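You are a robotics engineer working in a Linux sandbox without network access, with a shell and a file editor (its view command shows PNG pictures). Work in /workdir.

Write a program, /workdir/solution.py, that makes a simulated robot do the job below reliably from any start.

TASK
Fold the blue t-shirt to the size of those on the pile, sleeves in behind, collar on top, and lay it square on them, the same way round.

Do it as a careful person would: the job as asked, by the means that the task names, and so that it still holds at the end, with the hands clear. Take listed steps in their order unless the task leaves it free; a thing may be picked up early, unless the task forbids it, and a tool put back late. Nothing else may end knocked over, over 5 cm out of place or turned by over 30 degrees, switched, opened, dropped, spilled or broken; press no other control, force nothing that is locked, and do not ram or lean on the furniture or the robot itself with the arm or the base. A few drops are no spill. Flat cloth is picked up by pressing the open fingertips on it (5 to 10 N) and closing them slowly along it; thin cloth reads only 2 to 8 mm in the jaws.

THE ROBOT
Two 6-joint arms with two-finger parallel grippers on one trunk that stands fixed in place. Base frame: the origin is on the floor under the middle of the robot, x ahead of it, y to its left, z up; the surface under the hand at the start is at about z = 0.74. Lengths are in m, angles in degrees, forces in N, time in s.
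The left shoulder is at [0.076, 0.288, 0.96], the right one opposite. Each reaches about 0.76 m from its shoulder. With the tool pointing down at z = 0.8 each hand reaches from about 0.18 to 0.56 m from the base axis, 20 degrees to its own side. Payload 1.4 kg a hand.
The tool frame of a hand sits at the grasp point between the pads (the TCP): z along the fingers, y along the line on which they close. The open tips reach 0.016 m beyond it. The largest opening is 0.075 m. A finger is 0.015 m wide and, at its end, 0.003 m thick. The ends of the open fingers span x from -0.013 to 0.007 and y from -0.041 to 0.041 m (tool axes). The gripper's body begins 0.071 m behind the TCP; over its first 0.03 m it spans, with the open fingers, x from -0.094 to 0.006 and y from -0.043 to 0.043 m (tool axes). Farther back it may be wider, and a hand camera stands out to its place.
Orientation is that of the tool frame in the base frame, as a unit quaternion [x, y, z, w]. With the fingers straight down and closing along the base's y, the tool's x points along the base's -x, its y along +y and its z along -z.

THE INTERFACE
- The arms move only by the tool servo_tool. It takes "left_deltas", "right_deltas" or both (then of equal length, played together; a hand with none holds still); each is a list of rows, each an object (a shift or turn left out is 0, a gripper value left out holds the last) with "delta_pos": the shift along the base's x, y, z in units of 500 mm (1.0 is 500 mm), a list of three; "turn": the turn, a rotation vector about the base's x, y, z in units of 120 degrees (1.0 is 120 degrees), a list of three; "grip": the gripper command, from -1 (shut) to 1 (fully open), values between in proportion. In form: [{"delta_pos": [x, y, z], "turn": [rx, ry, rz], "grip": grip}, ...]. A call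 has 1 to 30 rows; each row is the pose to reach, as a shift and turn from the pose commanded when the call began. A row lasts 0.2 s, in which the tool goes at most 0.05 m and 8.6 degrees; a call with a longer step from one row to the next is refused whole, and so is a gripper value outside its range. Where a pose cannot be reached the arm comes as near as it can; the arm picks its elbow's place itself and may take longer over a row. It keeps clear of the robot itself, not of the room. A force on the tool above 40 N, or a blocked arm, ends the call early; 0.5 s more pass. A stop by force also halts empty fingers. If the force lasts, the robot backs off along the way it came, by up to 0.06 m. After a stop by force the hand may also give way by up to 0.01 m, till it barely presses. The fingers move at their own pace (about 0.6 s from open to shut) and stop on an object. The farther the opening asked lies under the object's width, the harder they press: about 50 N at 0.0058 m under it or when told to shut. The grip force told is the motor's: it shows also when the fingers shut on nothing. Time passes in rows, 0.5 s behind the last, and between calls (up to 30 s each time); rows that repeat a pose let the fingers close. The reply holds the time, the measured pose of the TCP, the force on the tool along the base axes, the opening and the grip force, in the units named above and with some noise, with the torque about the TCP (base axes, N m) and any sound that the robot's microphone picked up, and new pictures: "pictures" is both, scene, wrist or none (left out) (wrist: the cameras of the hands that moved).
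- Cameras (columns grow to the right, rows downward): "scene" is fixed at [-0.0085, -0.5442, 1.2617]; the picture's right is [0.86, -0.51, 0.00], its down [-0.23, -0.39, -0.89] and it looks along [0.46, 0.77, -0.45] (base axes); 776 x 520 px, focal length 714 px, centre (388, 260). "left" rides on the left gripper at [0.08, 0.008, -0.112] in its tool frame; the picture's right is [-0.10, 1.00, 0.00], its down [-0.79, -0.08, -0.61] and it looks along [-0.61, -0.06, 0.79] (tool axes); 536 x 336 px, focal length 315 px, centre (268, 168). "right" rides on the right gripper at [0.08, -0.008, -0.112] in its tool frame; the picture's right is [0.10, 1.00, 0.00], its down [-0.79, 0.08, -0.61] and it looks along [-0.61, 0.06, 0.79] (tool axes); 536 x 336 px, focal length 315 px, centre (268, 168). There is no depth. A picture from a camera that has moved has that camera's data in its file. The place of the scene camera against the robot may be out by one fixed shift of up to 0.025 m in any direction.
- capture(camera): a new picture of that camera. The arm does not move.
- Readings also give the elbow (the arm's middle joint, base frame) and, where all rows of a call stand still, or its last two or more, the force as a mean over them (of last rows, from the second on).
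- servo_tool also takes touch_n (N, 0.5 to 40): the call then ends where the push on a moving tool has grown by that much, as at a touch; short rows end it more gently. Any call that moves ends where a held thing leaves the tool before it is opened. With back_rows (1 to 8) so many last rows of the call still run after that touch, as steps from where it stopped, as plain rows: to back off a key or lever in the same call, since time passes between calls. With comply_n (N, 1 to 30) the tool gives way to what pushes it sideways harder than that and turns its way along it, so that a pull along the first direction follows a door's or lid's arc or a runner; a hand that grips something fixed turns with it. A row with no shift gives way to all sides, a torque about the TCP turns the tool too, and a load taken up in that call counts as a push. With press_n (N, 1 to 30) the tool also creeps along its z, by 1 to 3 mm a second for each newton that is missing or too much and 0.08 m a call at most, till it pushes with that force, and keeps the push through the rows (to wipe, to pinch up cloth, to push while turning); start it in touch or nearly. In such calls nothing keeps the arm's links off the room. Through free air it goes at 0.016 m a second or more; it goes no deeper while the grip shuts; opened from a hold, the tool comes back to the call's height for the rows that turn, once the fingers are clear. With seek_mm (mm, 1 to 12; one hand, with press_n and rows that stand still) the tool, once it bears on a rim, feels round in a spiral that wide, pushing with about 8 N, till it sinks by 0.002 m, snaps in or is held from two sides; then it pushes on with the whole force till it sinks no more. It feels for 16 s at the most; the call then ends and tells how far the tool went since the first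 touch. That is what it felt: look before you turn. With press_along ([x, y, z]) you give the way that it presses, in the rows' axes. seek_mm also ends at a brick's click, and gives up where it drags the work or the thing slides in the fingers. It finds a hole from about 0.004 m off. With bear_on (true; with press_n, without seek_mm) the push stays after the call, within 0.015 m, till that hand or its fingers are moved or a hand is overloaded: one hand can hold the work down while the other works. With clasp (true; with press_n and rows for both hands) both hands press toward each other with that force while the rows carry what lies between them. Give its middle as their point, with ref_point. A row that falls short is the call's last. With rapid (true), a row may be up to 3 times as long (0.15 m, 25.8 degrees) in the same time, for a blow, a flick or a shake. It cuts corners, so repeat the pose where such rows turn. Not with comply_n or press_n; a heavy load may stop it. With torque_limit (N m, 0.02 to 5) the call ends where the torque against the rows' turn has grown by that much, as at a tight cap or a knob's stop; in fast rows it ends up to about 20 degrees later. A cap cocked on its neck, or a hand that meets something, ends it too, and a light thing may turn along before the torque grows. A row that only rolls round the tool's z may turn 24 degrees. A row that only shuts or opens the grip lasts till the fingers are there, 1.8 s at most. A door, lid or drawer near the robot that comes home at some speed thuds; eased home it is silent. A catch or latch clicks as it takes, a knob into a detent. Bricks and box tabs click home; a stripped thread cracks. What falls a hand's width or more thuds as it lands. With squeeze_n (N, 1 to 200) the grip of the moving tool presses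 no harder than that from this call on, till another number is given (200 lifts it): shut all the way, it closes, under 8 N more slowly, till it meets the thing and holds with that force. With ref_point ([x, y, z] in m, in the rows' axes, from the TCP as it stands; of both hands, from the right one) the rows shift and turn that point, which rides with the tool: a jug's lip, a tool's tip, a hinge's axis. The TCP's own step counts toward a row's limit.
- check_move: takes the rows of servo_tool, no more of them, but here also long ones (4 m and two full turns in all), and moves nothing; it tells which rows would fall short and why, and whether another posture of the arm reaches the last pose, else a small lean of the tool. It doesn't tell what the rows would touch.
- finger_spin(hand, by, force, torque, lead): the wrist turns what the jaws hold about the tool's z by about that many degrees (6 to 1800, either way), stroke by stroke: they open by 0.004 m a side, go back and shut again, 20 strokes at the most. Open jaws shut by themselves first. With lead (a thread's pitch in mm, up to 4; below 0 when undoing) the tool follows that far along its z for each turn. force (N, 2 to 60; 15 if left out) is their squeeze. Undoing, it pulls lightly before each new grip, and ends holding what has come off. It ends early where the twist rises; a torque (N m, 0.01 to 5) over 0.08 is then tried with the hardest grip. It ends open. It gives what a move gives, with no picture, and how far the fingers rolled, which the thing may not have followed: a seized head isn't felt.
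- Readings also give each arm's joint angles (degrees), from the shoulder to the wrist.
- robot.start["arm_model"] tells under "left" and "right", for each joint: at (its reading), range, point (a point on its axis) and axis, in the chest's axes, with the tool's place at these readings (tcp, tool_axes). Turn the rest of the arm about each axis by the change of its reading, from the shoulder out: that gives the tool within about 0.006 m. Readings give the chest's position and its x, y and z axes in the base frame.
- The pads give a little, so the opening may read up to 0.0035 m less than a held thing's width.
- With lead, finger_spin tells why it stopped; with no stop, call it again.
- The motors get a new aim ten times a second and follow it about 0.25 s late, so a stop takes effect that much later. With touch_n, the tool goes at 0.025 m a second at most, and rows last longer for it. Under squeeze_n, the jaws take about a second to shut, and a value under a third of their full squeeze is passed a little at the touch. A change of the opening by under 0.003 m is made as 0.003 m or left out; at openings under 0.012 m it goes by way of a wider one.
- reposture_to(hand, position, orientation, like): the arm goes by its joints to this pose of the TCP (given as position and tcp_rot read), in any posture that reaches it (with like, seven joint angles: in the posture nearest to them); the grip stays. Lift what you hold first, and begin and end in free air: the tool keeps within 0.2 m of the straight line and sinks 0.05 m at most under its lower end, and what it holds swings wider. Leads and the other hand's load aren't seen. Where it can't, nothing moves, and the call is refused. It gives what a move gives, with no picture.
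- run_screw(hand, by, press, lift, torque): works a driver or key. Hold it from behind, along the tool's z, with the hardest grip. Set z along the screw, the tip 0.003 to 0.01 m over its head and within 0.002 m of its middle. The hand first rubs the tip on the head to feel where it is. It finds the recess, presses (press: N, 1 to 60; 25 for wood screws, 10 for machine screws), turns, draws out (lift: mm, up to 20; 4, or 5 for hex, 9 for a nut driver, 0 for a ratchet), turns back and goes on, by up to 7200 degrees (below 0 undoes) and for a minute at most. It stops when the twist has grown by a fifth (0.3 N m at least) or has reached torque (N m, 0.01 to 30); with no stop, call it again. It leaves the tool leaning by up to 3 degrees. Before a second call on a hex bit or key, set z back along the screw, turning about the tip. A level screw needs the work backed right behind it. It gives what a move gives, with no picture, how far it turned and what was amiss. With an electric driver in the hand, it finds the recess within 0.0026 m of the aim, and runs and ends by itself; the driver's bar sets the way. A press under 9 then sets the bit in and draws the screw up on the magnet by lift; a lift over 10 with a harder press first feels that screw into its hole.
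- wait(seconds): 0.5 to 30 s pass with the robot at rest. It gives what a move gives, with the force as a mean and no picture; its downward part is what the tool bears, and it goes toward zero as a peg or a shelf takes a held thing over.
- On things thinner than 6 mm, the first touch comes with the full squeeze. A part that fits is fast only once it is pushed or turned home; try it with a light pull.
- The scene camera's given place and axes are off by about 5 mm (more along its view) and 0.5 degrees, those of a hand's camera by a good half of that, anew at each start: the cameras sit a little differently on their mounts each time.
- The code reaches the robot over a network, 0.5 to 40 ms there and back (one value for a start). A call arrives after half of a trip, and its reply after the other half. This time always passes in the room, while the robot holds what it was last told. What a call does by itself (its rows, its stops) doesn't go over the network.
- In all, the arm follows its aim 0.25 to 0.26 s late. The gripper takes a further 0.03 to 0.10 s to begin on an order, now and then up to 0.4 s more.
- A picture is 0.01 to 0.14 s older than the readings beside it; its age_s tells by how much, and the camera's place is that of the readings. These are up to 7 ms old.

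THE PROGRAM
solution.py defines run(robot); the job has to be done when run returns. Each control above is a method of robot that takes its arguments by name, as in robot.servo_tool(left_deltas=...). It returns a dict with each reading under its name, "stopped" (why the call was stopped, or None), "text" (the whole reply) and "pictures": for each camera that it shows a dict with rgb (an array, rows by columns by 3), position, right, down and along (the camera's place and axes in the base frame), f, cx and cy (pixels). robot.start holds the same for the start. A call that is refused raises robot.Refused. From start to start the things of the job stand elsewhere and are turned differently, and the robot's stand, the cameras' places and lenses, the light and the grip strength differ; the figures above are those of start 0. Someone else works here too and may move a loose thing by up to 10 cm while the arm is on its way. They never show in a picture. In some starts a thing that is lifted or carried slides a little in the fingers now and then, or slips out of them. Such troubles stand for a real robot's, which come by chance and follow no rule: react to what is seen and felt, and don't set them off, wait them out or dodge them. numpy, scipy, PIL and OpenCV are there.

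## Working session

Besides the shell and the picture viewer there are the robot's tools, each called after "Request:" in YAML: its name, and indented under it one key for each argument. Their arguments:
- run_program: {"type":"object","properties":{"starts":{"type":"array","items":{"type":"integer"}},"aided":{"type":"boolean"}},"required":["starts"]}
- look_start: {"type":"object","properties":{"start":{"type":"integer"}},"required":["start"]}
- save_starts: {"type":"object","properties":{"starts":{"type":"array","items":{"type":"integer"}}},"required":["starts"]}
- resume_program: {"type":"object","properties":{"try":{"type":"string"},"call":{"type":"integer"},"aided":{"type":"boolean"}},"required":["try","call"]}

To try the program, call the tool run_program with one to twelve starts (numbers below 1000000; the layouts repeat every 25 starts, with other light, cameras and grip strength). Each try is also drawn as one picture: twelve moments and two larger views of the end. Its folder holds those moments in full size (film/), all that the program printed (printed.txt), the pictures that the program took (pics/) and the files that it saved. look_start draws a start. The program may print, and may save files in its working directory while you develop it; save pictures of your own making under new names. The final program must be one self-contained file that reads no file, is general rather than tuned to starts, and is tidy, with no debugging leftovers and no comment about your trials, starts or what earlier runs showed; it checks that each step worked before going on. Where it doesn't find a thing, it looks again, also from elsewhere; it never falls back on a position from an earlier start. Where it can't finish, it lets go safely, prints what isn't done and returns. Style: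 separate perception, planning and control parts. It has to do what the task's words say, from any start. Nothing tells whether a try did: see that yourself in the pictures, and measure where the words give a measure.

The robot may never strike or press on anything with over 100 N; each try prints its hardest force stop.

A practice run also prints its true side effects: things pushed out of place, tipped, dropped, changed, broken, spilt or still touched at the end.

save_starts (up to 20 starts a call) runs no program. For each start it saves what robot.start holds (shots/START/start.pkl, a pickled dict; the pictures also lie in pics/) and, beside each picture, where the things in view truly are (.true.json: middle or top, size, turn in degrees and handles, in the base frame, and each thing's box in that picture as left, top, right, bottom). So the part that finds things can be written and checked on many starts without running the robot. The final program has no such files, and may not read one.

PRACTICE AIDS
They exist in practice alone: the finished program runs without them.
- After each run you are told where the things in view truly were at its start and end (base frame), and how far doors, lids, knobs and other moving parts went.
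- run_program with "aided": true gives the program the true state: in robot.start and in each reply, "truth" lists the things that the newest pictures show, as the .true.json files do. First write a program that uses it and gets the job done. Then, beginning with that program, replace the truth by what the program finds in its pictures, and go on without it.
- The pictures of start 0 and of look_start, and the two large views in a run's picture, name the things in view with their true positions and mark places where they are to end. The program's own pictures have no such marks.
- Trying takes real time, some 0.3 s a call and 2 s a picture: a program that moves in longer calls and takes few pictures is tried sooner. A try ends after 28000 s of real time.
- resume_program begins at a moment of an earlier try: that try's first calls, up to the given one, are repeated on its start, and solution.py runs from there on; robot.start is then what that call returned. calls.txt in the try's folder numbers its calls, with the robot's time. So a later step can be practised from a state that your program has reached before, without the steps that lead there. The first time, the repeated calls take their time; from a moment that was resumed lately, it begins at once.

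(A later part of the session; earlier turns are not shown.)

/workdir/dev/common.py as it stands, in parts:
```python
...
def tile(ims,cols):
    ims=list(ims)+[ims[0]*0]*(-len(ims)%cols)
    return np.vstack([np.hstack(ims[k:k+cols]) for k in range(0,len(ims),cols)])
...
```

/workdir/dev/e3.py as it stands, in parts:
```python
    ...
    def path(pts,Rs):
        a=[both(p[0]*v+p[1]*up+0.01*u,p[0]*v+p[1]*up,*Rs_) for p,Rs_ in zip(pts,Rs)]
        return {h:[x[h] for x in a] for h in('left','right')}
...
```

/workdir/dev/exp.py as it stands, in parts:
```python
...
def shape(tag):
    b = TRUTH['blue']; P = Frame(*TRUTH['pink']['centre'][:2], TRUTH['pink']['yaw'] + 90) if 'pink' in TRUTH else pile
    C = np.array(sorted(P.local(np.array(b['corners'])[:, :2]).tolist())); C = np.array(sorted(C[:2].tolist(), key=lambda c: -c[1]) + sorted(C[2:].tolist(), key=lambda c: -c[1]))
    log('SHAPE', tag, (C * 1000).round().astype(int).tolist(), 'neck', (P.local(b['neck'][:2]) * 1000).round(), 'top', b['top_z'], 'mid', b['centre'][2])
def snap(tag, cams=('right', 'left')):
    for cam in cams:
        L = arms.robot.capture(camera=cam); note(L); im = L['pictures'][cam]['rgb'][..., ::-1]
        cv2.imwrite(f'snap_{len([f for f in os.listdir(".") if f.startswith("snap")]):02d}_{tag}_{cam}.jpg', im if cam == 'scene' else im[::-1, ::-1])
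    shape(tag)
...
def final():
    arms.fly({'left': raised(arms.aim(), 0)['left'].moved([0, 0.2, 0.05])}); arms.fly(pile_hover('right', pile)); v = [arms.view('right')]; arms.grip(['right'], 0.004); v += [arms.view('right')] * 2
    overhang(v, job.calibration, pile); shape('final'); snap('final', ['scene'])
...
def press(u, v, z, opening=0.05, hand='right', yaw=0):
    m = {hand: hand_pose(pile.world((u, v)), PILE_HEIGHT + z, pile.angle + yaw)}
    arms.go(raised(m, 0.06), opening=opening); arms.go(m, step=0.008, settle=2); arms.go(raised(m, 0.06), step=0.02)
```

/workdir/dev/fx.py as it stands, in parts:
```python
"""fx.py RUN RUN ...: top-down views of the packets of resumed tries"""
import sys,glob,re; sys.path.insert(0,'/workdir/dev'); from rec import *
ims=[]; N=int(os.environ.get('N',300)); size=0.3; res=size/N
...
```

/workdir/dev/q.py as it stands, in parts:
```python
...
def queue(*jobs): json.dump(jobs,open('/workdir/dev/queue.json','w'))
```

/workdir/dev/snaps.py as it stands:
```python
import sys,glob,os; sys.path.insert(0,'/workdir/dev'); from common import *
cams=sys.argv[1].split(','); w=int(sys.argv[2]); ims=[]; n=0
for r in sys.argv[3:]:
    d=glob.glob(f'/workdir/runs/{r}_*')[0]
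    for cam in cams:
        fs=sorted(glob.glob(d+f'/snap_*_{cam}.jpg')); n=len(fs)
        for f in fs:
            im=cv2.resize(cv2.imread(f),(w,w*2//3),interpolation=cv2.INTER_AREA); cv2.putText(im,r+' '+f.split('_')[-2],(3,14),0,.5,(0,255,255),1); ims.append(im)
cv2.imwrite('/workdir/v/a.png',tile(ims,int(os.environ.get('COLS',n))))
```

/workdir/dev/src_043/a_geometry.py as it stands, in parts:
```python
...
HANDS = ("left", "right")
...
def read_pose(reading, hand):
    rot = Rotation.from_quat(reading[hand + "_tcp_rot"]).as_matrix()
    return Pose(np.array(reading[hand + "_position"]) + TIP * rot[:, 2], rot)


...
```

Request:
resume_program:
  try: "043_start222"
  call: 50
  aided: true

```text
start 222: the program ran to its end; ended at 133 s after 15 calls; force stops 0; side effects: tee pile was pushed out of place; picture: runs/055_start222/film.png
truly, at the start (base frame, m): blue t-shirt middle [0.441, -0.043, 0.742], its own corners (two of the hem, then the upper outer ends) [[0.189, 0.09, 0.742], [0.235, -0.24, 0.742], [0.589, -0.277, 0.743], [0.517, 0.221, 0.742]], the middle of its top edge [0.642, -0.015, 0.742], 100% lying open; folded pink t-shirt middle [0.377, -0.435, 0.771], turned -89.0 degrees; folded cream t-shirt middle [0.387, -0.431, 0.75], turned -91.0 degrees; red oak leaf middle [0.332, 0.42, 0.753], turned -90.0 degrees; leaf rest middle [0.375, 0.42, 0.746], turned -90.0 degrees; yellow beech leaf middle [0.417, 0.42, 0.753], turned -90.0 degrees
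truly, at the end (base frame, m): blue t-shirt middle [0.322, -0.14, 0.793], its own corners (two of the hem, then the upper outer ends) [[0.397, -0.105, 0.783], [0.417, -0.132, 0.783], [0.338, -0.078, 0.783], [0.343, -0.178, 0.791]], the middle of its top edge [0.437, -0.115, 0.783], 28% lying open; folded pink t-shirt middle [0.335, -0.142, 0.771], turned -73.0 degrees; folded cream t-shirt middle [0.345, -0.135, 0.75], turned -73.0 degrees; red oak leaf middle [0.332, 0.42, 0.753], turned -90.0 degrees; yellow beech leaf middle [0.417, 0.42, 0.753], turned -90.0 degrees; leaf rest middle [0.375, 0.42, 0.746], turned -90.0 degrees; press lid middle [0.502, 0.42, 0.758], turned -90.0 degrees
```

Request:
resume_program:
  try: "043_start200"
  call: 54
  aided: true

```text
start 200: the program ran to its end; ended at 144 s after 15 calls; force stops 0; side effects: tee pile was pushed out of place; picture: runs/056_start200/film.png
truly, at the start (base frame, m): blue t-shirt middle [0.448, -0.034, 0.742], its own corners (two of the hem, then the upper outer ends) [[0.205, 0.116, 0.742], [0.229, -0.216, 0.742], [0.581, -0.277, 0.743], [0.545, 0.226, 0.743]], the middle of its top edge [0.65, -0.019, 0.742], 100% lying open; folded pink t-shirt middle [0.327, -0.485, 0.771], turned -89.0 degrees; folded cream t-shirt middle [0.337, -0.481, 0.75], turned -91.0 degrees; red oak leaf middle [0.282, 0.37, 0.753], turned -90.0 degrees; yellow beech leaf middle [0.367, 0.37, 0.753], turned -90.0 degrees; leaf rest middle [0.325, 0.37, 0.746], turned -90.0 degrees; press lid middle [0.452, 0.37, 0.758], turned -90.0 degrees; green salal leaf middle [0.197, 0.37, 0.753], turned -90.0 degrees
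truly, at the end (base frame, m): blue t-shirt middle [0.335, -0.139, 0.793], its own corners (two of the hem, then the upper outer ends) [[0.409, -0.097, 0.783], [0.425, -0.132, 0.783], [0.341, -0.086, 0.783], [0.37, -0.17, 0.791]], the middle of its top edge [0.451, -0.115, 0.782], 29% lying open; folded pink t-shirt middle [0.341, -0.144, 0.771], turned -74.0 degrees; folded cream t-shirt middle [0.351, -0.139, 0.75], turned -74.0 degrees; yellow beech leaf middle [0.367, 0.37, 0.753], turned -90.0 degrees; press lid middle [0.452, 0.37, 0.758], turned -90.0 degrees; leaf rest middle [0.325, 0.37, 0.746], turned -90.0 degrees; red oak leaf middle [0.282, 0.37, 0.753], turned -90.0 degrees
```

Request:
resume_program:
  try: "043_start216"
  call: 50
  aided: true

```text
start 216: the program ran to its end; ended at 133 s after 15 calls; force stops 0; side effects: tee pile was pushed out of place; picture: runs/057_start216/film.png
truly, at the start (base frame, m): blue t-shirt middle [0.44, 0.1, 0.742], its own corners (two of the hem, then the upper outer ends) [[0.166, 0.181, 0.742], [0.276, -0.133, 0.742], [0.631, -0.1, 0.743], [0.465, 0.376, 0.743]], the middle of its top edge [0.631, 0.167, 0.742], 100% lying open; folded pink t-shirt middle [0.327, -0.335, 0.771], turned -89.0 degrees; folded cream t-shirt middle [0.337, -0.331, 0.75], turned -91.0 degrees; yellow beech leaf middle [0.367, 0.52, 0.753], turned -90.0 degrees; leaf rest middle [0.324, 0.52, 0.746], turned -90.0 degrees; press lid middle [0.452, 0.52, 0.758], turned -90.0 degrees
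truly, at the end (base frame, m): blue t-shirt middle [0.326, -0.149, 0.793], its own corners (two of the hem, then the upper outer ends) [[0.408, -0.105, 0.783], [0.409, -0.137, 0.783], [0.332, -0.096, 0.782], [0.363, -0.184, 0.791]], the middle of its top edge [0.44, -0.123, 0.783], 29% lying open; folded pink t-shirt middle [0.336, -0.148, 0.771], turned -74.0 degrees; folded cream t-shirt middle [0.347, -0.144, 0.75], turned -75.0 degrees; yellow beech leaf middle [0.367, 0.52, 0.753], turned -90.0 degrees; press lid middle [0.452, 0.52, 0.758], turned -90.0 degrees; leaf rest middle [0.324, 0.52, 0.746], turned -90.0 degrees
```

```bash
cd /workdir; python dev/fx.py 052 053 054 055 056 057; grep -h '>>' runs/05[2-7]*/log.txt | cut -c1-200
```

```text
052_204 -96,87 -103,-83 98,84 102,-94 neck 107,-3 top 44 mid 12 tips [55, -40] over [ -9 -12 1 -1] err -5,2 -0 
053_215 -103,93 -120,-75 77,98 90,-89 neck 94,-8 top 45 mid 12 tips [58, -28] over [-21 11 1 -4] err -3,2 -1 
054_220 -104,81 -91,-80 92,90 102,-95 neck 105,-6 top 41 mid 12 tips [51, -41] over [-9 -3 -4 -1] err -3,0 -0 
055_222 -108,93 -106,-67 93,95 99,-93 neck 105,-4 top 47 mid 11 tips [60, -37] over [-9 -0 1 -4] err -3,1 -1 
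056_200 -101,82 -100,-76 105,98 106,-91 neck 114,-2 top 51 mid 11 tips [56, -33] over [-3 -6 4 -4] err -3,0 1 
057_216 -103,91 -112,-79 94,95 106,-84 neck 107,-5 top 42 mid 11 tips [51, -42] over [-6 -0 -1 -1] err -5,-3 1 
```

View /workdir/v/a.png

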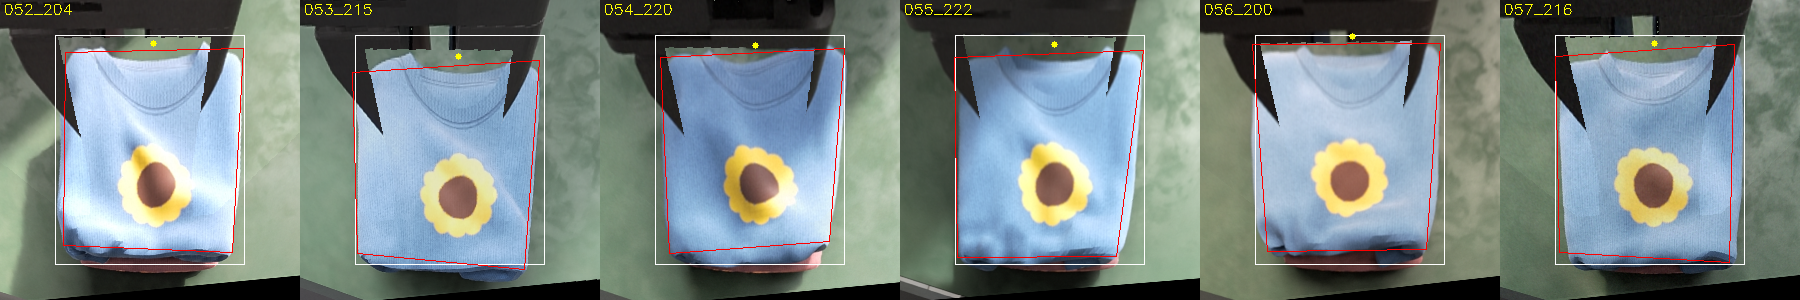

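```bash
cd /workdir; cat > dev/side.py <<'EOF'
"""side.py RUN...: scene pictures of the final packet, zoomed"""
import cv2,glob,numpy as np,sys,os
sys.path.insert(0,'/workdir/dev'); from common import *
ims=[]
for r in sys.argv[1:]:
  for d in sorted(glob.glob(f'/workdir/runs/{r}*'),key=os.path.getmtime):
    fs=glob.glob(d+'/snap_*final_scene.jpg') or sorted(glob.glob(d+'/film/*'))[10:11]; im=cv2.imread(fs[0])
    h=cv2.cvtColor(im,cv2.COLOR_BGR2HSV); m=((h[...,0]>95)&(h[...,0]<115)&(h[...,1]>50)&(h[...,2]>120)).astype('u1'); m=cv2.morphologyEx(m,cv2.MORPH_OPEN,np.ones((5,5)))
    n,lab,stats,cen=cv2.connectedComponentsWithStats(m); cx,cy=cen[1+stats[1:,4].argmax()].astype(int) if n>1 else (300,300)
    im=cv2.copyMakeBorder(im,200,200,200,200,0); c=im[cy+200-110:cy+200+130,cx+200-140:cx+200+140]; c=cv2.resize(c,(420,360),interpolation=cv2.INTER_CUBIC); cv2.putText(c,d.split('/')[-1].replace('start',''),(3,14),0,.5,(0,255,255),1); ims.append(c)
cv2.imwrite('/workdir/v/a.png',tile(ims,int(os.environ.get('COLS',4))))
EOF
python dev/side.py 046 047 052 050 051 054 048 049 053 055 056 057
```

```text
(no output)
```

View /workdir/v/a.png

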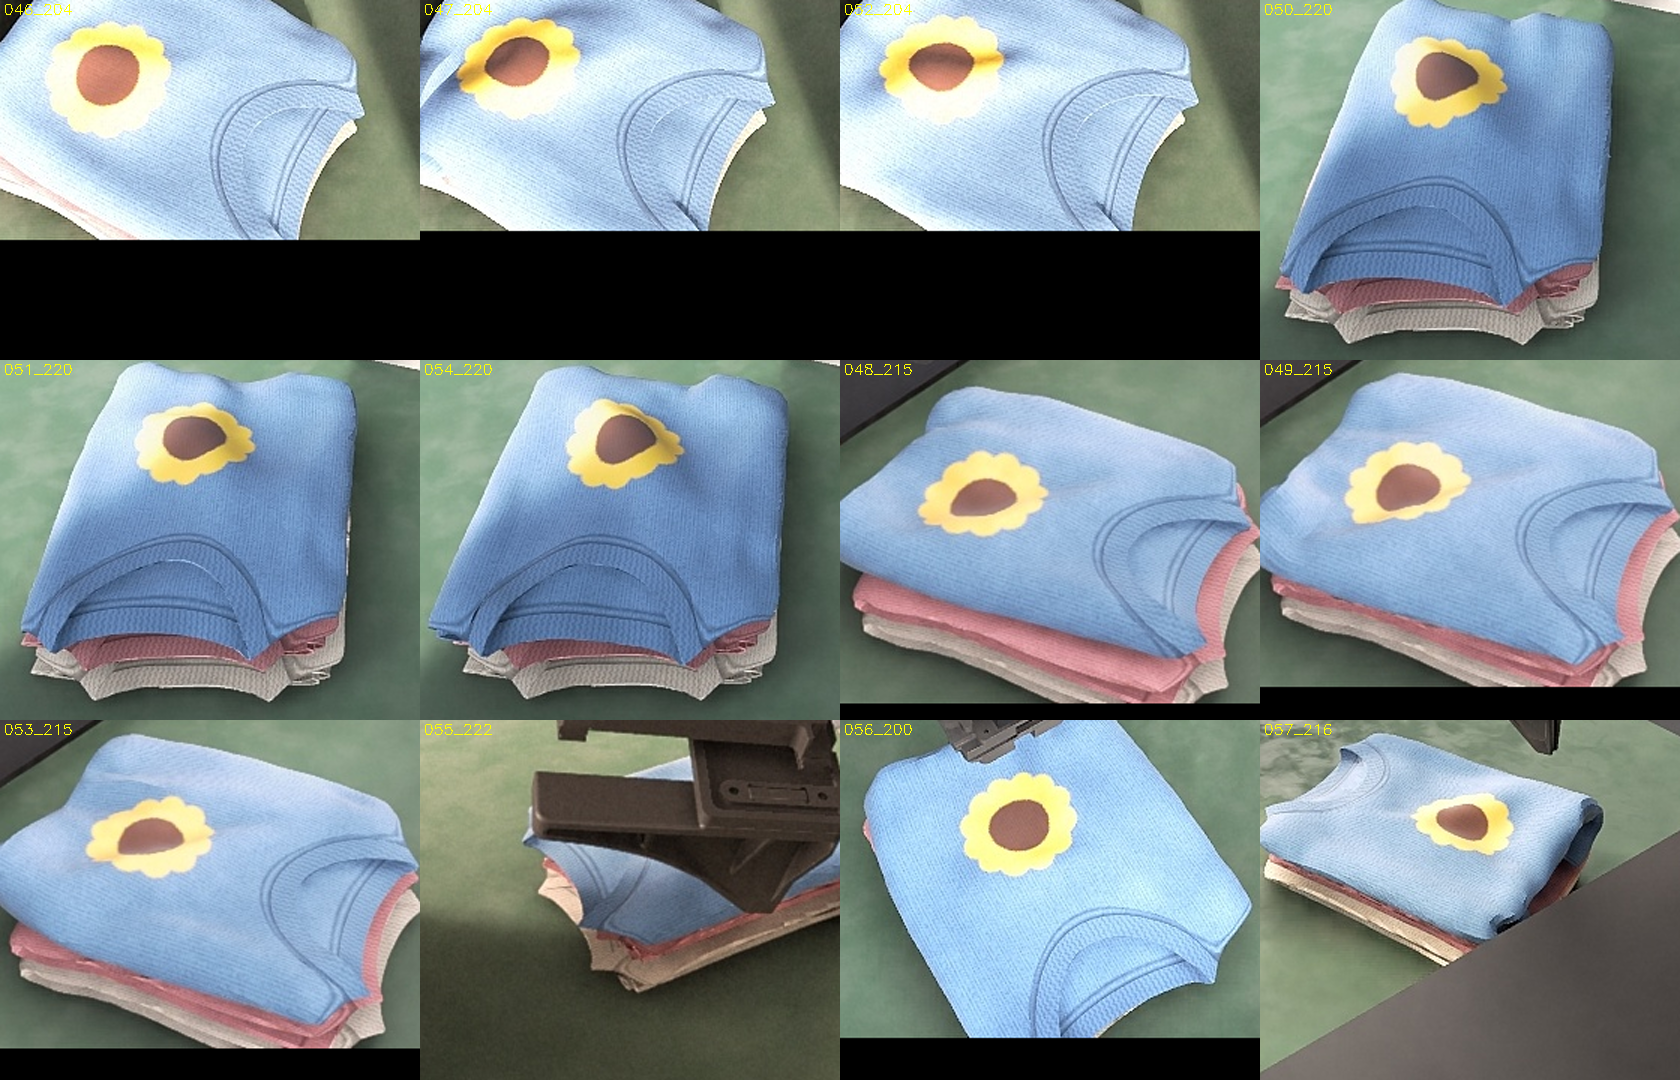

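```bash
cd /workdir; for r in 056_start200 055_start222 053_start215 057_start216; do tail -2 runs/$r/calls.txt; done; python - <<'EOF'
import sys; sys.path.insert(0,'/workdir/dev'); from q import queue
P='arms.sent={h:read_pose(arms.robot.start,h) for h in HANDS};snap("0",["right"]);press(-0.065,-0.068,0.012,0.075,yaw=-90);snap("1",["right"]);final()'
Q='arms.sent={h:read_pose(arms.robot.start,h) for h in HANDS};snap("0",["right"]);press(-0.095,-0.06,0.012,0.02,yaw=-90);snap("1",["right"]);final()'
queue(('043_200',P),('043_200',Q),('043_222',P),('043_222',Q))
EOF
```

```text
68 143.9 s capture
69 143.9 s capture
64 133.0 s capture
65 133.0 s capture
65 143.1 s capture
66 143.2 s capture
64 132.5 s capture
65 132.6 s capture
```

Request:
resume_program:
  try: "056_start200"
  call: 69
  aided: true

```text
start 200: the program ran to its end; ended at 159 s after 11 calls; force stops 0; side effects: tee pile was pushed out of place; picture: runs/058_start200/film.png
truly, at the start (base frame, m): blue t-shirt middle [0.448, -0.034, 0.742], its own corners (two of the hem, then the upper outer ends) [[0.205, 0.116, 0.742], [0.229, -0.216, 0.742], [0.581, -0.277, 0.743], [0.545, 0.226, 0.743]], the middle of its top edge [0.65, -0.019, 0.742], 100% lying open; folded pink t-shirt middle [0.327, -0.485, 0.771], turned -89.0 degrees; folded cream t-shirt middle [0.337, -0.481, 0.75], turned -91.0 degrees; red oak leaf middle [0.282, 0.37, 0.753], turned -90.0 degrees; yellow beech leaf middle [0.367, 0.37, 0.753], turned -90.0 degrees; leaf rest middle [0.325, 0.37, 0.746], turned -90.0 degrees; press lid middle [0.452, 0.37, 0.758], turned -90.0 degrees; green salal leaf middle [0.197, 0.37, 0.753], turned -90.0 degrees
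truly, at the end (base frame, m): blue t-shirt middle [0.335, -0.139, 0.793], its own corners (two of the hem, then the upper outer ends) [[0.409, -0.097, 0.783], [0.425, -0.132, 0.783], [0.341, -0.086, 0.783], [0.37, -0.17, 0.791]], the middle of its top edge [0.451, -0.115, 0.782], 29% lying open; folded pink t-shirt middle [0.341, -0.144, 0.771], turned -74.0 degrees; folded cream t-shirt middle [0.351, -0.139, 0.75], turned -74.0 degrees; yellow beech leaf middle [0.367, 0.37, 0.753], turned -90.0 degrees; press lid middle [0.452, 0.37, 0.758], turned -90.0 degrees; leaf rest middle [0.325, 0.37, 0.746], turned -90.0 degrees; red oak leaf middle [0.282, 0.37, 0.753], turned -90.0 degrees; green salal leaf middle [0.197, 0.37, 0.753], turned -90.0 degrees
```

Request:
resume_program:
  try: "056_start200"
  call: 69
  aided: true

```text
start 200: the program ran to its end; ended at 159 s after 11 calls; force stops 0; side effects: tee pile was pushed out of place; picture: runs/059_start200/film.png
truly, at the start (base frame, m): blue t-shirt middle [0.448, -0.034, 0.742], its own corners (two of the hem, then the upper outer ends) [[0.205, 0.116, 0.742], [0.229, -0.216, 0.742], [0.581, -0.277, 0.743], [0.545, 0.226, 0.743]], the middle of its top edge [0.65, -0.019, 0.742], 100% lying open; folded pink t-shirt middle [0.327, -0.485, 0.771], turned -89.0 degrees; folded cream t-shirt middle [0.337, -0.481, 0.75], turned -91.0 degrees; red oak leaf middle [0.282, 0.37, 0.753], turned -90.0 degrees; yellow beech leaf middle [0.367, 0.37, 0.753], turned -90.0 degrees; leaf rest middle [0.325, 0.37, 0.746], turned -90.0 degrees; press lid middle [0.452, 0.37, 0.758], turned -90.0 degrees; green salal leaf middle [0.197, 0.37, 0.753], turned -90.0 degrees
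truly, at the end (base frame, m): blue t-shirt middle [0.335, -0.139, 0.793], its own corners (two of the hem, then the upper outer ends) [[0.409, -0.097, 0.783], [0.425, -0.132, 0.783], [0.341, -0.086, 0.783], [0.37, -0.17, 0.791]], the middle of its top edge [0.451, -0.115, 0.782], 29% lying open; folded pink t-shirt middle [0.341, -0.144, 0.771], turned -74.0 degrees; folded cream t-shirt middle [0.351, -0.139, 0.75], turned -74.0 degrees; yellow beech leaf middle [0.367, 0.37, 0.753], turned -90.0 degrees; press lid middle [0.452, 0.37, 0.758], turned -90.0 degrees; leaf rest middle [0.325, 0.37, 0.746], turned -90.0 degrees; red oak leaf middle [0.282, 0.37, 0.753], turned -90.0 degrees; green salal leaf middle [0.197, 0.37, 0.753], turned -90.0 degrees; leaf press leaflet middle [0.631, 0.58, 0.873], turned -90.0 degrees
```

Request:
resume_program:
  try: "055_start222"
  call: 65
  aided: true

```text
start 222: the program ran to its end; ended at 148 s after 11 calls; force stops 0; side effects: tee pile was pushed out of place; picture: runs/060_start222/film.png
truly, at the start (base frame, m): blue t-shirt middle [0.441, -0.043, 0.742], its own corners (two of the hem, then the upper outer ends) [[0.189, 0.09, 0.742], [0.235, -0.24, 0.742], [0.589, -0.277, 0.743], [0.517, 0.221, 0.742]], the middle of its top edge [0.642, -0.015, 0.742], 100% lying open; folded pink t-shirt middle [0.377, -0.435, 0.771], turned -89.0 degrees; folded cream t-shirt middle [0.387, -0.431, 0.75], turned -91.0 degrees; red oak leaf middle [0.332, 0.42, 0.753], turned -90.0 degrees; leaf rest middle [0.375, 0.42, 0.746], turned -90.0 degrees; yellow beech leaf middle [0.417, 0.42, 0.753], turned -90.0 degrees
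truly, at the end (base frame, m): blue t-shirt middle [0.322, -0.14, 0.793], its own corners (two of the hem, then the upper outer ends) [[0.397, -0.105, 0.783], [0.417, -0.132, 0.783], [0.338, -0.078, 0.783], [0.343, -0.178, 0.791]], the middle of its top edge [0.437, -0.115, 0.783], 28% lying open; folded pink t-shirt middle [0.335, -0.142, 0.771], turned -73.0 degrees; folded cream t-shirt middle [0.345, -0.135, 0.75], turned -73.0 degrees; leaf rest middle [0.375, 0.42, 0.746], turned -90.0 degrees; press lid middle [0.502, 0.42, 0.758], turned -90.0 degrees
```

Request:
resume_program:
  try: "055_start222"
  call: 65
  aided: true

```text
start 222: the program ran to its end; ended at 148 s after 11 calls; force stops 0; side effects: tee pile was pushed out of place; picture: runs/061_start222/film.png
truly, at the start (base frame, m): blue t-shirt middle [0.441, -0.043, 0.742], its own corners (two of the hem, then the upper outer ends) [[0.189, 0.09, 0.742], [0.235, -0.24, 0.742], [0.589, -0.277, 0.743], [0.517, 0.221, 0.742]], the middle of its top edge [0.642, -0.015, 0.742], 100% lying open; folded pink t-shirt middle [0.377, -0.435, 0.771], turned -89.0 degrees; folded cream t-shirt middle [0.387, -0.431, 0.75], turned -91.0 degrees; red oak leaf middle [0.332, 0.42, 0.753], turned -90.0 degrees; leaf rest middle [0.375, 0.42, 0.746], turned -90.0 degrees; yellow beech leaf middle [0.417, 0.42, 0.753], turned -90.0 degrees
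truly, at the end (base frame, m): blue t-shirt middle [0.322, -0.14, 0.792], its own corners (two of the hem, then the upper outer ends) [[0.397, -0.105, 0.783], [0.417, -0.132, 0.783], [0.338, -0.078, 0.783], [0.343, -0.178, 0.791]], the middle of its top edge [0.437, -0.115, 0.783], 29% lying open; folded pink t-shirt middle [0.335, -0.142, 0.771], turned -73.0 degrees; folded cream t-shirt middle [0.345, -0.135, 0.75], turned -73.0 degrees; press lid middle [0.502, 0.42, 0.758], turned -90.0 degrees
```

```bash
cd /workdir; python dev/fx.py 058 059 060 061; grep -h '>>\|press' runs/05[89]*/log.txt runs/06[01]*/log.txt | grep -v VAR | cut -c1-200; cp v/a.png v/b.png; COLS=4 python dev/snaps.py right 450 058 059 060 061; python -c "
import cv2,numpy as np
a=cv2.imread('/workdir/v/a.png');b=cv2.imread('/workdir/v/b.png');b=cv2.copyMakeBorder(b,0,0,0,a.shape[1]-b.shape[1],0);cv2.imwrite('/workdir/v/a.png',np.vstack([a,b]))"
```

```text
    0 [[-101, 82], [-100, -76], [105, 98], [106, -91]] neck [114.  -2.] top 0.833 mid 0.793
    1 [[-101, 82], [-100, -77], [105, 98], [106, -91]] neck [114.  -2.] top 0.833 mid 0.793
058_200 -101,82 -100,-77 105,98 106,-91 neck 114,-2 top 51 mid 11 tips [56, -33] over [-3 -3 7 -4] err -3,0 1 
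    0 [[-101, 82], [-100, -76], [105, 98], [106, -91]] neck [114.  -2.] top 0.833 mid 0.793
    1 [[-101, 82], [-97, -79], [105, 98], [106, -91]] neck [114.  -2.] top 0.815 mid 0.793
059_200 -101,82 -97,-79 105,98 106,-91 neck 114,-2 top 33 mid 11 tips [56, -33] over [-3 -6 7 -4] err -3,0 1 
    0 [[-108, 93], [-106, -67], [93, 95], [99, -93]] neck [105.  -4.] top 0.829 mid 0.793
    1 [[-108, 93], [-104, -70], [93, 95], [99, -93]] neck [105.  -4.] top 0.82 mid 0.793
060_222 -108,93 -104,-70 93,95 99,-93 neck 105,-4 top 38 mid 11 tips [60, -37] over [-12 2 1 -7] err -3,1 -1 
    0 [[-108, 93], [-106, -67], [93, 95], [99, -93]] neck [105.  -4.] top 0.829 mid 0.793
    1 [[-108, 93], [-105, -77], [93, 95], [99, -93]] neck [105.  -4.] top 0.812 mid 0.792
061_222 -108,93 -105,-77 93,95 99,-93 neck 105,-4 top 30 mid 10 tips [60, -37] over [-12 2 4 -10] err -3,1 -1 
#1 t=147 experiment.press | r [ 296. -227. 114.] e[ 0. 1. -0.] 0.5d Fz 0.3 gap 0.0748 0N
#2 t=150 experiment.press | r [ 297. -228. 56.] e[2. 1. 2.] 0.5d Fz 1.5 gap 0.0748 0N
#3 t=151 experiment.press | r [ 293. -228. 111.] e[-2. 1. -3.] 0.2d Fz -1.8 gap 0.0748 0N
#1 t=147 experiment.press | r [ 264. -228. 114.] e[-0. 1. 0.] 0.8d Fz 0.2 gap 0.0201 0N
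#2 t=150 experiment.press | r [ 266. -229. 56.] e[2. 0. 2.] 0.3d Fz 2.8 gap 0.0201 0N
#3 t=151 experiment.press | r [ 262. -230. 112.] e[-2. -0. -2.] 0.5d Fz -2.2 gap 0.0201 0N
#1 t=136 experiment.press | r [ 287. -225. 113.] e[-2. 0. -1.] 0.7d Fz 0.6 gap 0.0749 0N
#2 t=139 experiment.press | r [ 287. -226. 56.] e[-1. -0. 2.] 0.4d Fz 1.9 gap 0.0749 0N
#3 t=140 experiment.press | r [ 284. -227. 111.] e[-4. -1. -3.] 0.6d Fz -2.3 gap 0.0749 0N
#1 t=136 experiment.press | r [ 256. -227. 114.] e[-2. -0. -0.] 0.8d Fz 1.1 gap 0.0203 0N
#2 t=139 experiment.press | r [ 256. -226. 55.] e[-1. -0. 1.] 0.5d Fz 3.1 gap 0.0203 0N
#3 t=140 experiment.press | r [ 254. -227. 110.] e[-4. -1. -4.] 0.4d Fz -1.5 gap 0.0203 0N
```

View /workdir/v/a.png

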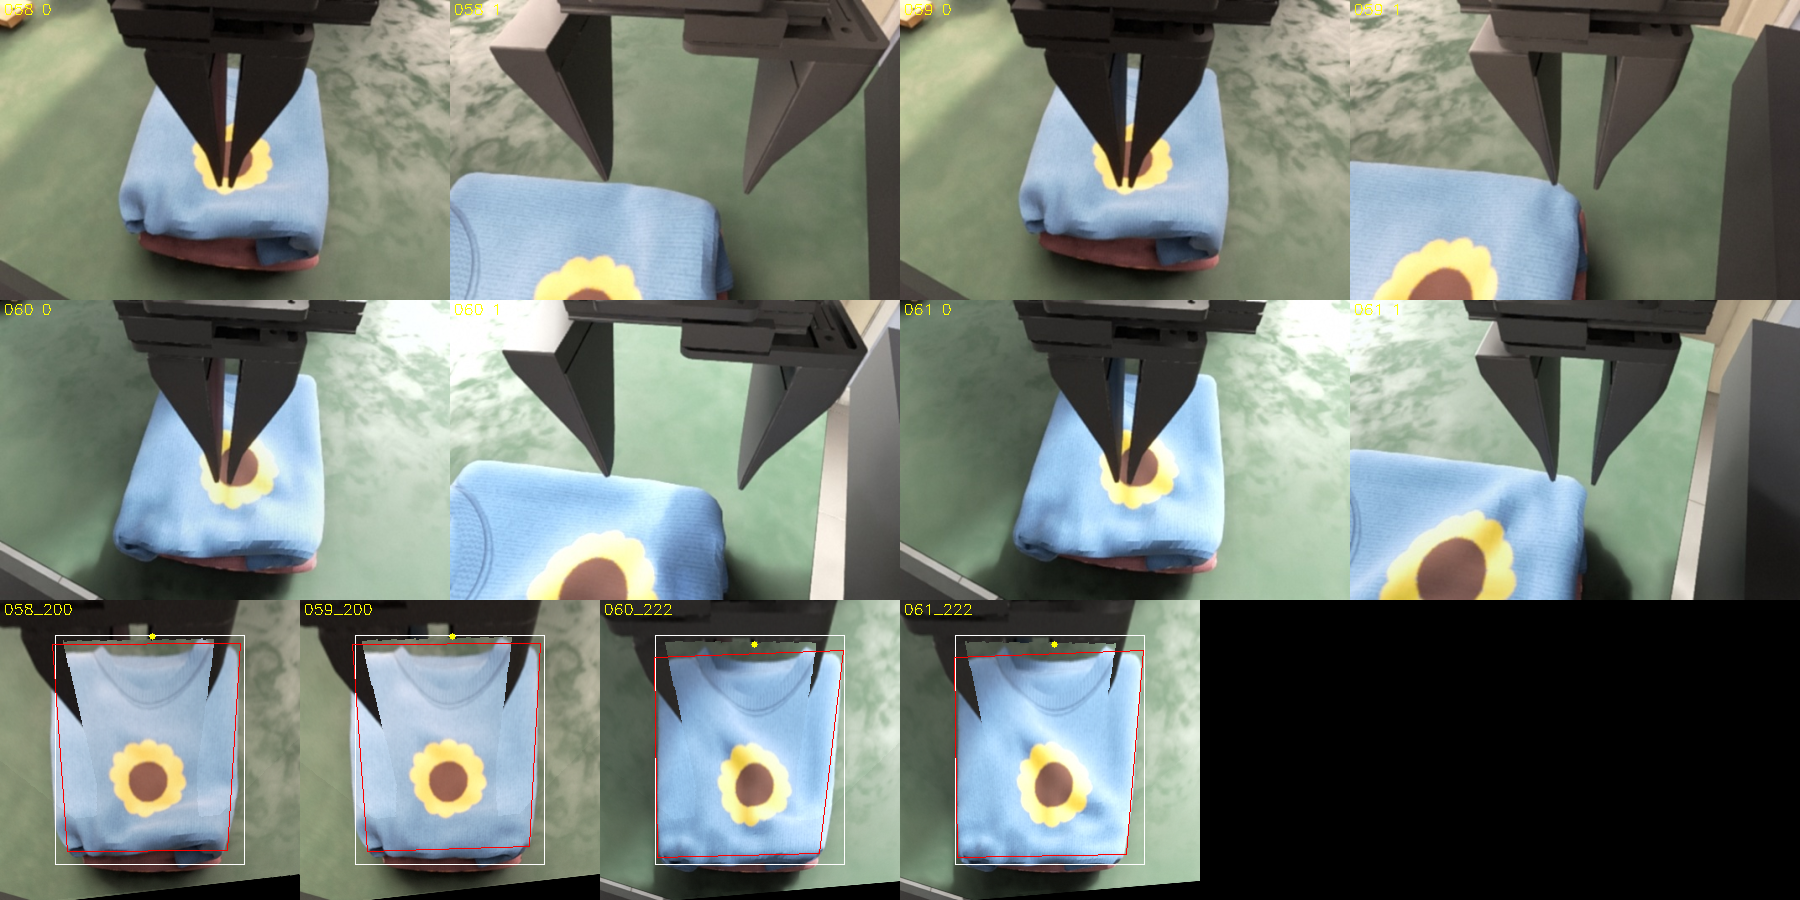

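```bash
cd /workdir; for r in 052_start204 054_start220; do tail -1 runs/$r/calls.txt; done; python - <<'EOF'
import sys; sys.path.insert(0,'/workdir/dev'); from q import queue
Q='arms.sent={h:read_pose(arms.robot.start,h) for h in HANDS};snap("0",["right"]);press(-0.095,-0.06,0.012,0.02,yaw=-90);snap("1",["scene"]);press(-0.018,0.012,0.008,0.015,yaw=-60);snap("2",["scene"]);final()'
queue(*[('043_%d'%s,Q) for s in (204,215,220,222,216)])
EOF
```

```text
65 143.1 s capture
67 144.2 s capture
```

Request:
resume_program:
  try: "052_start204"
  call: 65
  aided: true

```text
start 204: the program ran to its end; ended at 163 s after 15 calls; force stops 0; side effects: tee pile was pushed out of place; picture: runs/062_start204/film.png
truly, at the start (base frame, m): blue t-shirt middle [0.426, 0.023, 0.742], its own corners (two of the hem, then the upper outer ends) [[0.194, 0.189, 0.742], [0.195, -0.144, 0.742], [0.541, -0.229, 0.743], [0.54, 0.276, 0.743]], the middle of its top edge [0.629, 0.023, 0.742], 100% lying open; folded pink t-shirt middle [0.327, -0.435, 0.771], turned -89.0 degrees; folded cream t-shirt middle [0.337, -0.431, 0.75], turned -91.0 degrees; red oak leaf middle [0.282, 0.42, 0.753], turned -90.0 degrees; green salal leaf middle [0.197, 0.42, 0.753], turned -90.0 degrees; leaf rest middle [0.325, 0.42, 0.746], turned -90.0 degrees; yellow beech leaf middle [0.367, 0.42, 0.753], turned -90.0 degrees
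truly, at the end (base frame, m): blue t-shirt middle [0.336, -0.15, 0.793], its own corners (two of the hem, then the upper outer ends) [[0.422, -0.102, 0.783], [0.429, -0.13, 0.783], [0.346, -0.09, 0.783], [0.348, -0.188, 0.791]], the middle of its top edge [0.446, -0.12, 0.784], 28% lying open; folded pink t-shirt middle [0.343, -0.148, 0.771], turned -73.0 degrees; folded cream t-shirt middle [0.352, -0.143, 0.75], turned -74.0 degrees; yellow beech leaf middle [0.367, 0.42, 0.753], turned -90.0 degrees; press lid middle [0.452, 0.42, 0.758], turned -90.0 degrees; leaf rest middle [0.325, 0.42, 0.746], turned -90.0 degrees; red oak leaf middle [0.282, 0.42, 0.753], turned -90.0 degrees; green salal leaf middle [0.197, 0.42, 0.753], turned -90.0 degrees; wing nut middle [0.447, 0.585, 0.75], turned -90.0 degrees; press base middle [0.332, 0.63, 0.769], turned -90.0 degrees; leaf press leaflet middle [0.631, 0.63, 0.873], turned -90.0 degrees
```

Request:
resume_program:
  try: "053_start215"
  call: 66
  aided: true

```text
start 215: the program ran to its end; ended at 162 s after 15 calls; force stops 0; side effects: tee pile was pushed out of place; picture: runs/063_start215/film.png
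truly, at the start (base frame, m): blue t-shirt middle [0.445, -0.135, 0.742], its own corners (two of the hem, then the upper outer ends) [[0.186, -0.016, 0.742], [0.25, -0.343, 0.742], [0.607, -0.36, 0.743], [0.508, 0.135, 0.743]], the middle of its top edge [0.644, -0.095, 0.742], 100% lying open; red oak leaf middle [0.282, 0.32, 0.753], turned -90.0 degrees; leaf rest middle [0.325, 0.32, 0.746], turned -90.0 degrees; green salal leaf middle [0.197, 0.32, 0.753], turned -90.0 degrees; yellow beech leaf middle [0.367, 0.32, 0.753], turned -90.0 degrees; folded pink t-shirt middle [0.327, -0.535, 0.771], turned -89.0 degrees; folded cream t-shirt middle [0.337, -0.531, 0.75], turned -91.0 degrees; press lid middle [0.452, 0.32, 0.758], turned -90.0 degrees
truly, at the end (base frame, m): blue t-shirt middle [0.312, -0.188, 0.793], its own corners (two of the hem, then the upper outer ends) [[0.398, -0.119, 0.783], [0.391, -0.153, 0.783], [0.31, -0.132, 0.782], [0.341, -0.212, 0.791]], the middle of its top edge [0.425, -0.165, 0.785], 28% lying open; folded pink t-shirt middle [0.333, -0.185, 0.771], turned -72.0 degrees; folded cream t-shirt middle [0.343, -0.182, 0.75], turned -73.0 degrees; yellow beech leaf middle [0.367, 0.32, 0.753], turned -90.0 degrees; press lid middle [0.452, 0.32, 0.758], turned -90.0 degrees; leaf rest middle [0.325, 0.32, 0.746], turned -90.0 degrees; red oak leaf middle [0.282, 0.32, 0.753], turned -90.0 degrees; green salal leaf middle [0.197, 0.32, 0.753], turned -90.0 degrees; wing nut middle [0.447, 0.485, 0.75], turned -90.0 degrees; press base middle [0.332, 0.53, 0.769], turned -90.0 degrees; leaf press leaflet middle [0.631, 0.53, 0.873], turned -90.0 degrees
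```

Request:
resume_program:
  try: "054_start220"
  call: 67
  aided: true

```text
start 220: the program ran to its end; ended at 163 s after 15 calls; force stops 0; side effects: tee pile was pushed out of place; picture: runs/064_start220/film.png
truly, at the start (base frame, m): blue t-shirt middle [0.415, -0.062, 0.742], its own corners (two of the hem, then the upper outer ends) [[0.182, 0.102, 0.742], [0.185, -0.231, 0.742], [0.532, -0.313, 0.743], [0.527, 0.192, 0.743]], the middle of its top edge [0.618, -0.06, 0.742], 100% lying open; folded pink t-shirt middle [0.327, -0.485, 0.771], turned -89.0 degrees; folded cream t-shirt middle [0.337, -0.481, 0.75], turned -91.0 degrees; red oak leaf middle [0.282, 0.37, 0.753], turned -90.0 degrees; green salal leaf middle [0.197, 0.37, 0.753], turned -90.0 degrees; leaf rest middle [0.325, 0.37, 0.746], turned -90.0 degrees; yellow beech leaf middle [0.367, 0.37, 0.753], turned -90.0 degrees; press lid middle [0.452, 0.37, 0.758], turned -90.0 degrees
truly, at the end (base frame, m): blue t-shirt middle [0.337, -0.151, 0.793], its own corners (two of the hem, then the upper outer ends) [[0.405, -0.112, 0.784], [0.443, -0.143, 0.788], [0.347, -0.095, 0.782], [0.363, -0.185, 0.791]], the middle of its top edge [0.446, -0.125, 0.787], 28% lying open; folded pink t-shirt middle [0.344, -0.149, 0.771], turned -73.0 degrees; folded cream t-shirt middle [0.353, -0.144, 0.75], turned -73.0 degrees; yellow beech leaf middle [0.367, 0.37, 0.753], turned -90.0 degrees; press lid middle [0.452, 0.37, 0.758], turned -90.0 degrees; leaf rest middle [0.325, 0.37, 0.746], turned -90.0 degrees; red oak leaf middle [0.282, 0.37, 0.753], turned -90.0 degrees; green salal leaf middle [0.197, 0.37, 0.753], turned -90.0 degrees; leaf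 press leaflet middle [0.631, 0.58, 0.873], turned -90.0 degrees
```

Request:
resume_program:
  try: "055_start222"
  call: 65
  aided: true

```text
start 222: the program ran to its end; ended at 152 s after 15 calls; force stops 0; side effects: tee pile was pushed out of place; picture: runs/065_start222/film.png
truly, at the start (base frame, m): blue t-shirt middle [0.441, -0.043, 0.742], its own corners (two of the hem, then the upper outer ends) [[0.189, 0.09, 0.742], [0.235, -0.24, 0.742], [0.589, -0.277, 0.743], [0.517, 0.221, 0.742]], the middle of its top edge [0.642, -0.015, 0.742], 100% lying open; folded pink t-shirt middle [0.377, -0.435, 0.771], turned -89.0 degrees; folded cream t-shirt middle [0.387, -0.431, 0.75], turned -91.0 degrees; red oak leaf middle [0.332, 0.42, 0.753], turned -90.0 degrees; leaf rest middle [0.375, 0.42, 0.746], turned -90.0 degrees; yellow beech leaf middle [0.417, 0.42, 0.753], turned -90.0 degrees
truly, at the end (base frame, m): blue t-shirt middle [0.322, -0.14, 0.792], its own corners (two of the hem, then the upper outer ends) [[0.397, -0.105, 0.783], [0.417, -0.132, 0.783], [0.338, -0.078, 0.783], [0.342, -0.178, 0.791]], the middle of its top edge [0.437, -0.115, 0.783], 28% lying open; folded pink t-shirt middle [0.335, -0.142, 0.771], turned -73.0 degrees; folded cream t-shirt middle [0.345, -0.135, 0.75], turned -73.0 degrees; press lid middle [0.502, 0.42, 0.758], turned -90.0 degrees
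```

Request:
resume_program:
  try: "057_start216"
  call: 65
  aided: true

```text
start 216: the program ran to its end; ended at 151 s after 15 calls; force stops 0; side effects: tee pile was pushed out of place; picture: runs/066_start216/film.png
truly, at the start (base frame, m): blue t-shirt middle [0.44, 0.1, 0.742], its own corners (two of the hem, then the upper outer ends) [[0.166, 0.181, 0.742], [0.276, -0.133, 0.742], [0.631, -0.1, 0.743], [0.465, 0.376, 0.743]], the middle of its top edge [0.631, 0.167, 0.742], 100% lying open; folded pink t-shirt middle [0.327, -0.335, 0.771], turned -89.0 degrees; folded cream t-shirt middle [0.337, -0.331, 0.75], turned -91.0 degrees; yellow beech leaf middle [0.367, 0.52, 0.753], turned -90.0 degrees; leaf rest middle [0.324, 0.52, 0.746], turned -90.0 degrees; press lid middle [0.452, 0.52, 0.758], turned -90.0 degrees
truly, at the end (base frame, m): blue t-shirt middle [0.325, -0.149, 0.793], its own corners (two of the hem, then the upper outer ends) [[0.408, -0.105, 0.783], [0.409, -0.137, 0.783], [0.332, -0.096, 0.782], [0.363, -0.184, 0.791]], the middle of its top edge [0.44, -0.123, 0.783], 29% lying open; folded pink t-shirt middle [0.336, -0.148, 0.771], turned -74.0 degrees; folded cream t-shirt middle [0.347, -0.144, 0.75], turned -75.0 degrees; yellow beech leaf middle [0.367, 0.52, 0.753], turned -90.0 degrees; press lid middle [0.452, 0.52, 0.758], turned -90.0 degrees; leaf rest middle [0.324, 0.52, 0.746], turned -90.0 degrees
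```

```bash
cd /workdir; python dev/fx.py 062 063 064 065 066; grep -h '>>' runs/06[2-6]*/log.txt | cut -c1-200; cp v/a.png v/b.png; COLS=5 python dev/side.py 062 063 064 065 066; python -c "
import cv2,numpy as np
a=cv2.imread('/workdir/v/a.png');b=cv2.imread('/workdir/v/b.png');a=cv2.resize(a,None,fx=b.shape[1]/a.shape[1],fy=b.shape[1]/a.shape[1]);cv2.imwrite('/workdir/v/a.png',np.vstack([a,b]))"
```

```text
    0 [[-96, 87], [-103, -83], [98, 84], [102, -94]] neck [107.  -3.] top 0.826 mid 0.794
    1 [[-96, 87], [-98, -86], [98, 83], [102, -94]] neck [107.  -3.] top 0.819 mid 0.793
    2 [[-96, 87], [-98, -86], [98, 83], [102, -94]] neck [107.  -3.] top 0.819 mid 0.793
062_204 -96,87 -98,-86 98,83 102,-94 neck 107,-3 top 37 mid 11 tips [55, -40] over [-9 -9 1 -1] err -5,2 -0 
    0 [[-103, 93], [-120, -75], [77, 98], [90, -89]] neck [94. -8.] top 0.827 mid 0.794
    1 [[-103, 93], [-120, -79], [77, 97], [90, -89]] neck [93. -8.] top 0.815 mid 0.793
    2 [[-103, 93], [-120, -79], [77, 97], [90, -89]] neck [94. -9.] top 0.813 mid 0.793
063_215 -103,93 -120,-79 77,97 90,-89 neck 94,-9 top 31 mid 11 tips [58, -28] over [-18 11 1 -4] err -3,2 -1 
    0 [[-104, 81], [-91, -80], [92, 90], [102, -95]] neck [105.  -6.] top 0.823 mid 0.794
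    1 [[-104, 81], [-91, -84], [92, 89], [101, -96]] neck [105.  -7.] top 0.814 mid 0.793
    2 [[-104, 82], [-92, -84], [92, 89], [101, -96]] neck [105.  -7.] top 0.813 mid 0.793
064_220 -104,82 -92,-84 92,89 101,-96 neck 105,-7 top 31 mid 11 tips [51, -40] over [-3 -3 -1 -1] err -3,0 -0 
    0 [[-108, 93], [-106, -67], [93, 95], [99, -93]] neck [105.  -4.] top 0.829 mid 0.793
    1 [[-107, 93], [-105, -78], [93, 95], [99, -93]] neck [105.  -4.] top 0.812 mid 0.792
    2 [[-107, 93], [-105, -78], [93, 95], [99, -93]] neck [105.  -4.] top 0.813 mid 0.792
065_222 -107,93 -105,-78 93,95 99,-93 neck 105,-4 top 31 mid 10 tips [60, -36] over [-12 2 4 -13] err -3,1 -1 
    0 [[-103, 91], [-112, -79], [94, 95], [106, -84]] neck [107.  -5.] top 0.824 mid 0.793
    1 [[-103, 91], [-104, -89], [95, 95], [106, -84]] neck [107.  -5.] top 0.813 mid 0.793
    2 [[-109, 85], [-104, -89], [95, 95], [106, -84]] neck [107.  -5.] top 0.814 mid 0.793
066_216 -109,85 -104,-89 95,95 106,-84 neck 107,-5 top 32 mid 11 tips [51, -42] over [-6 2 1 -1] err -5,-3 1 
```

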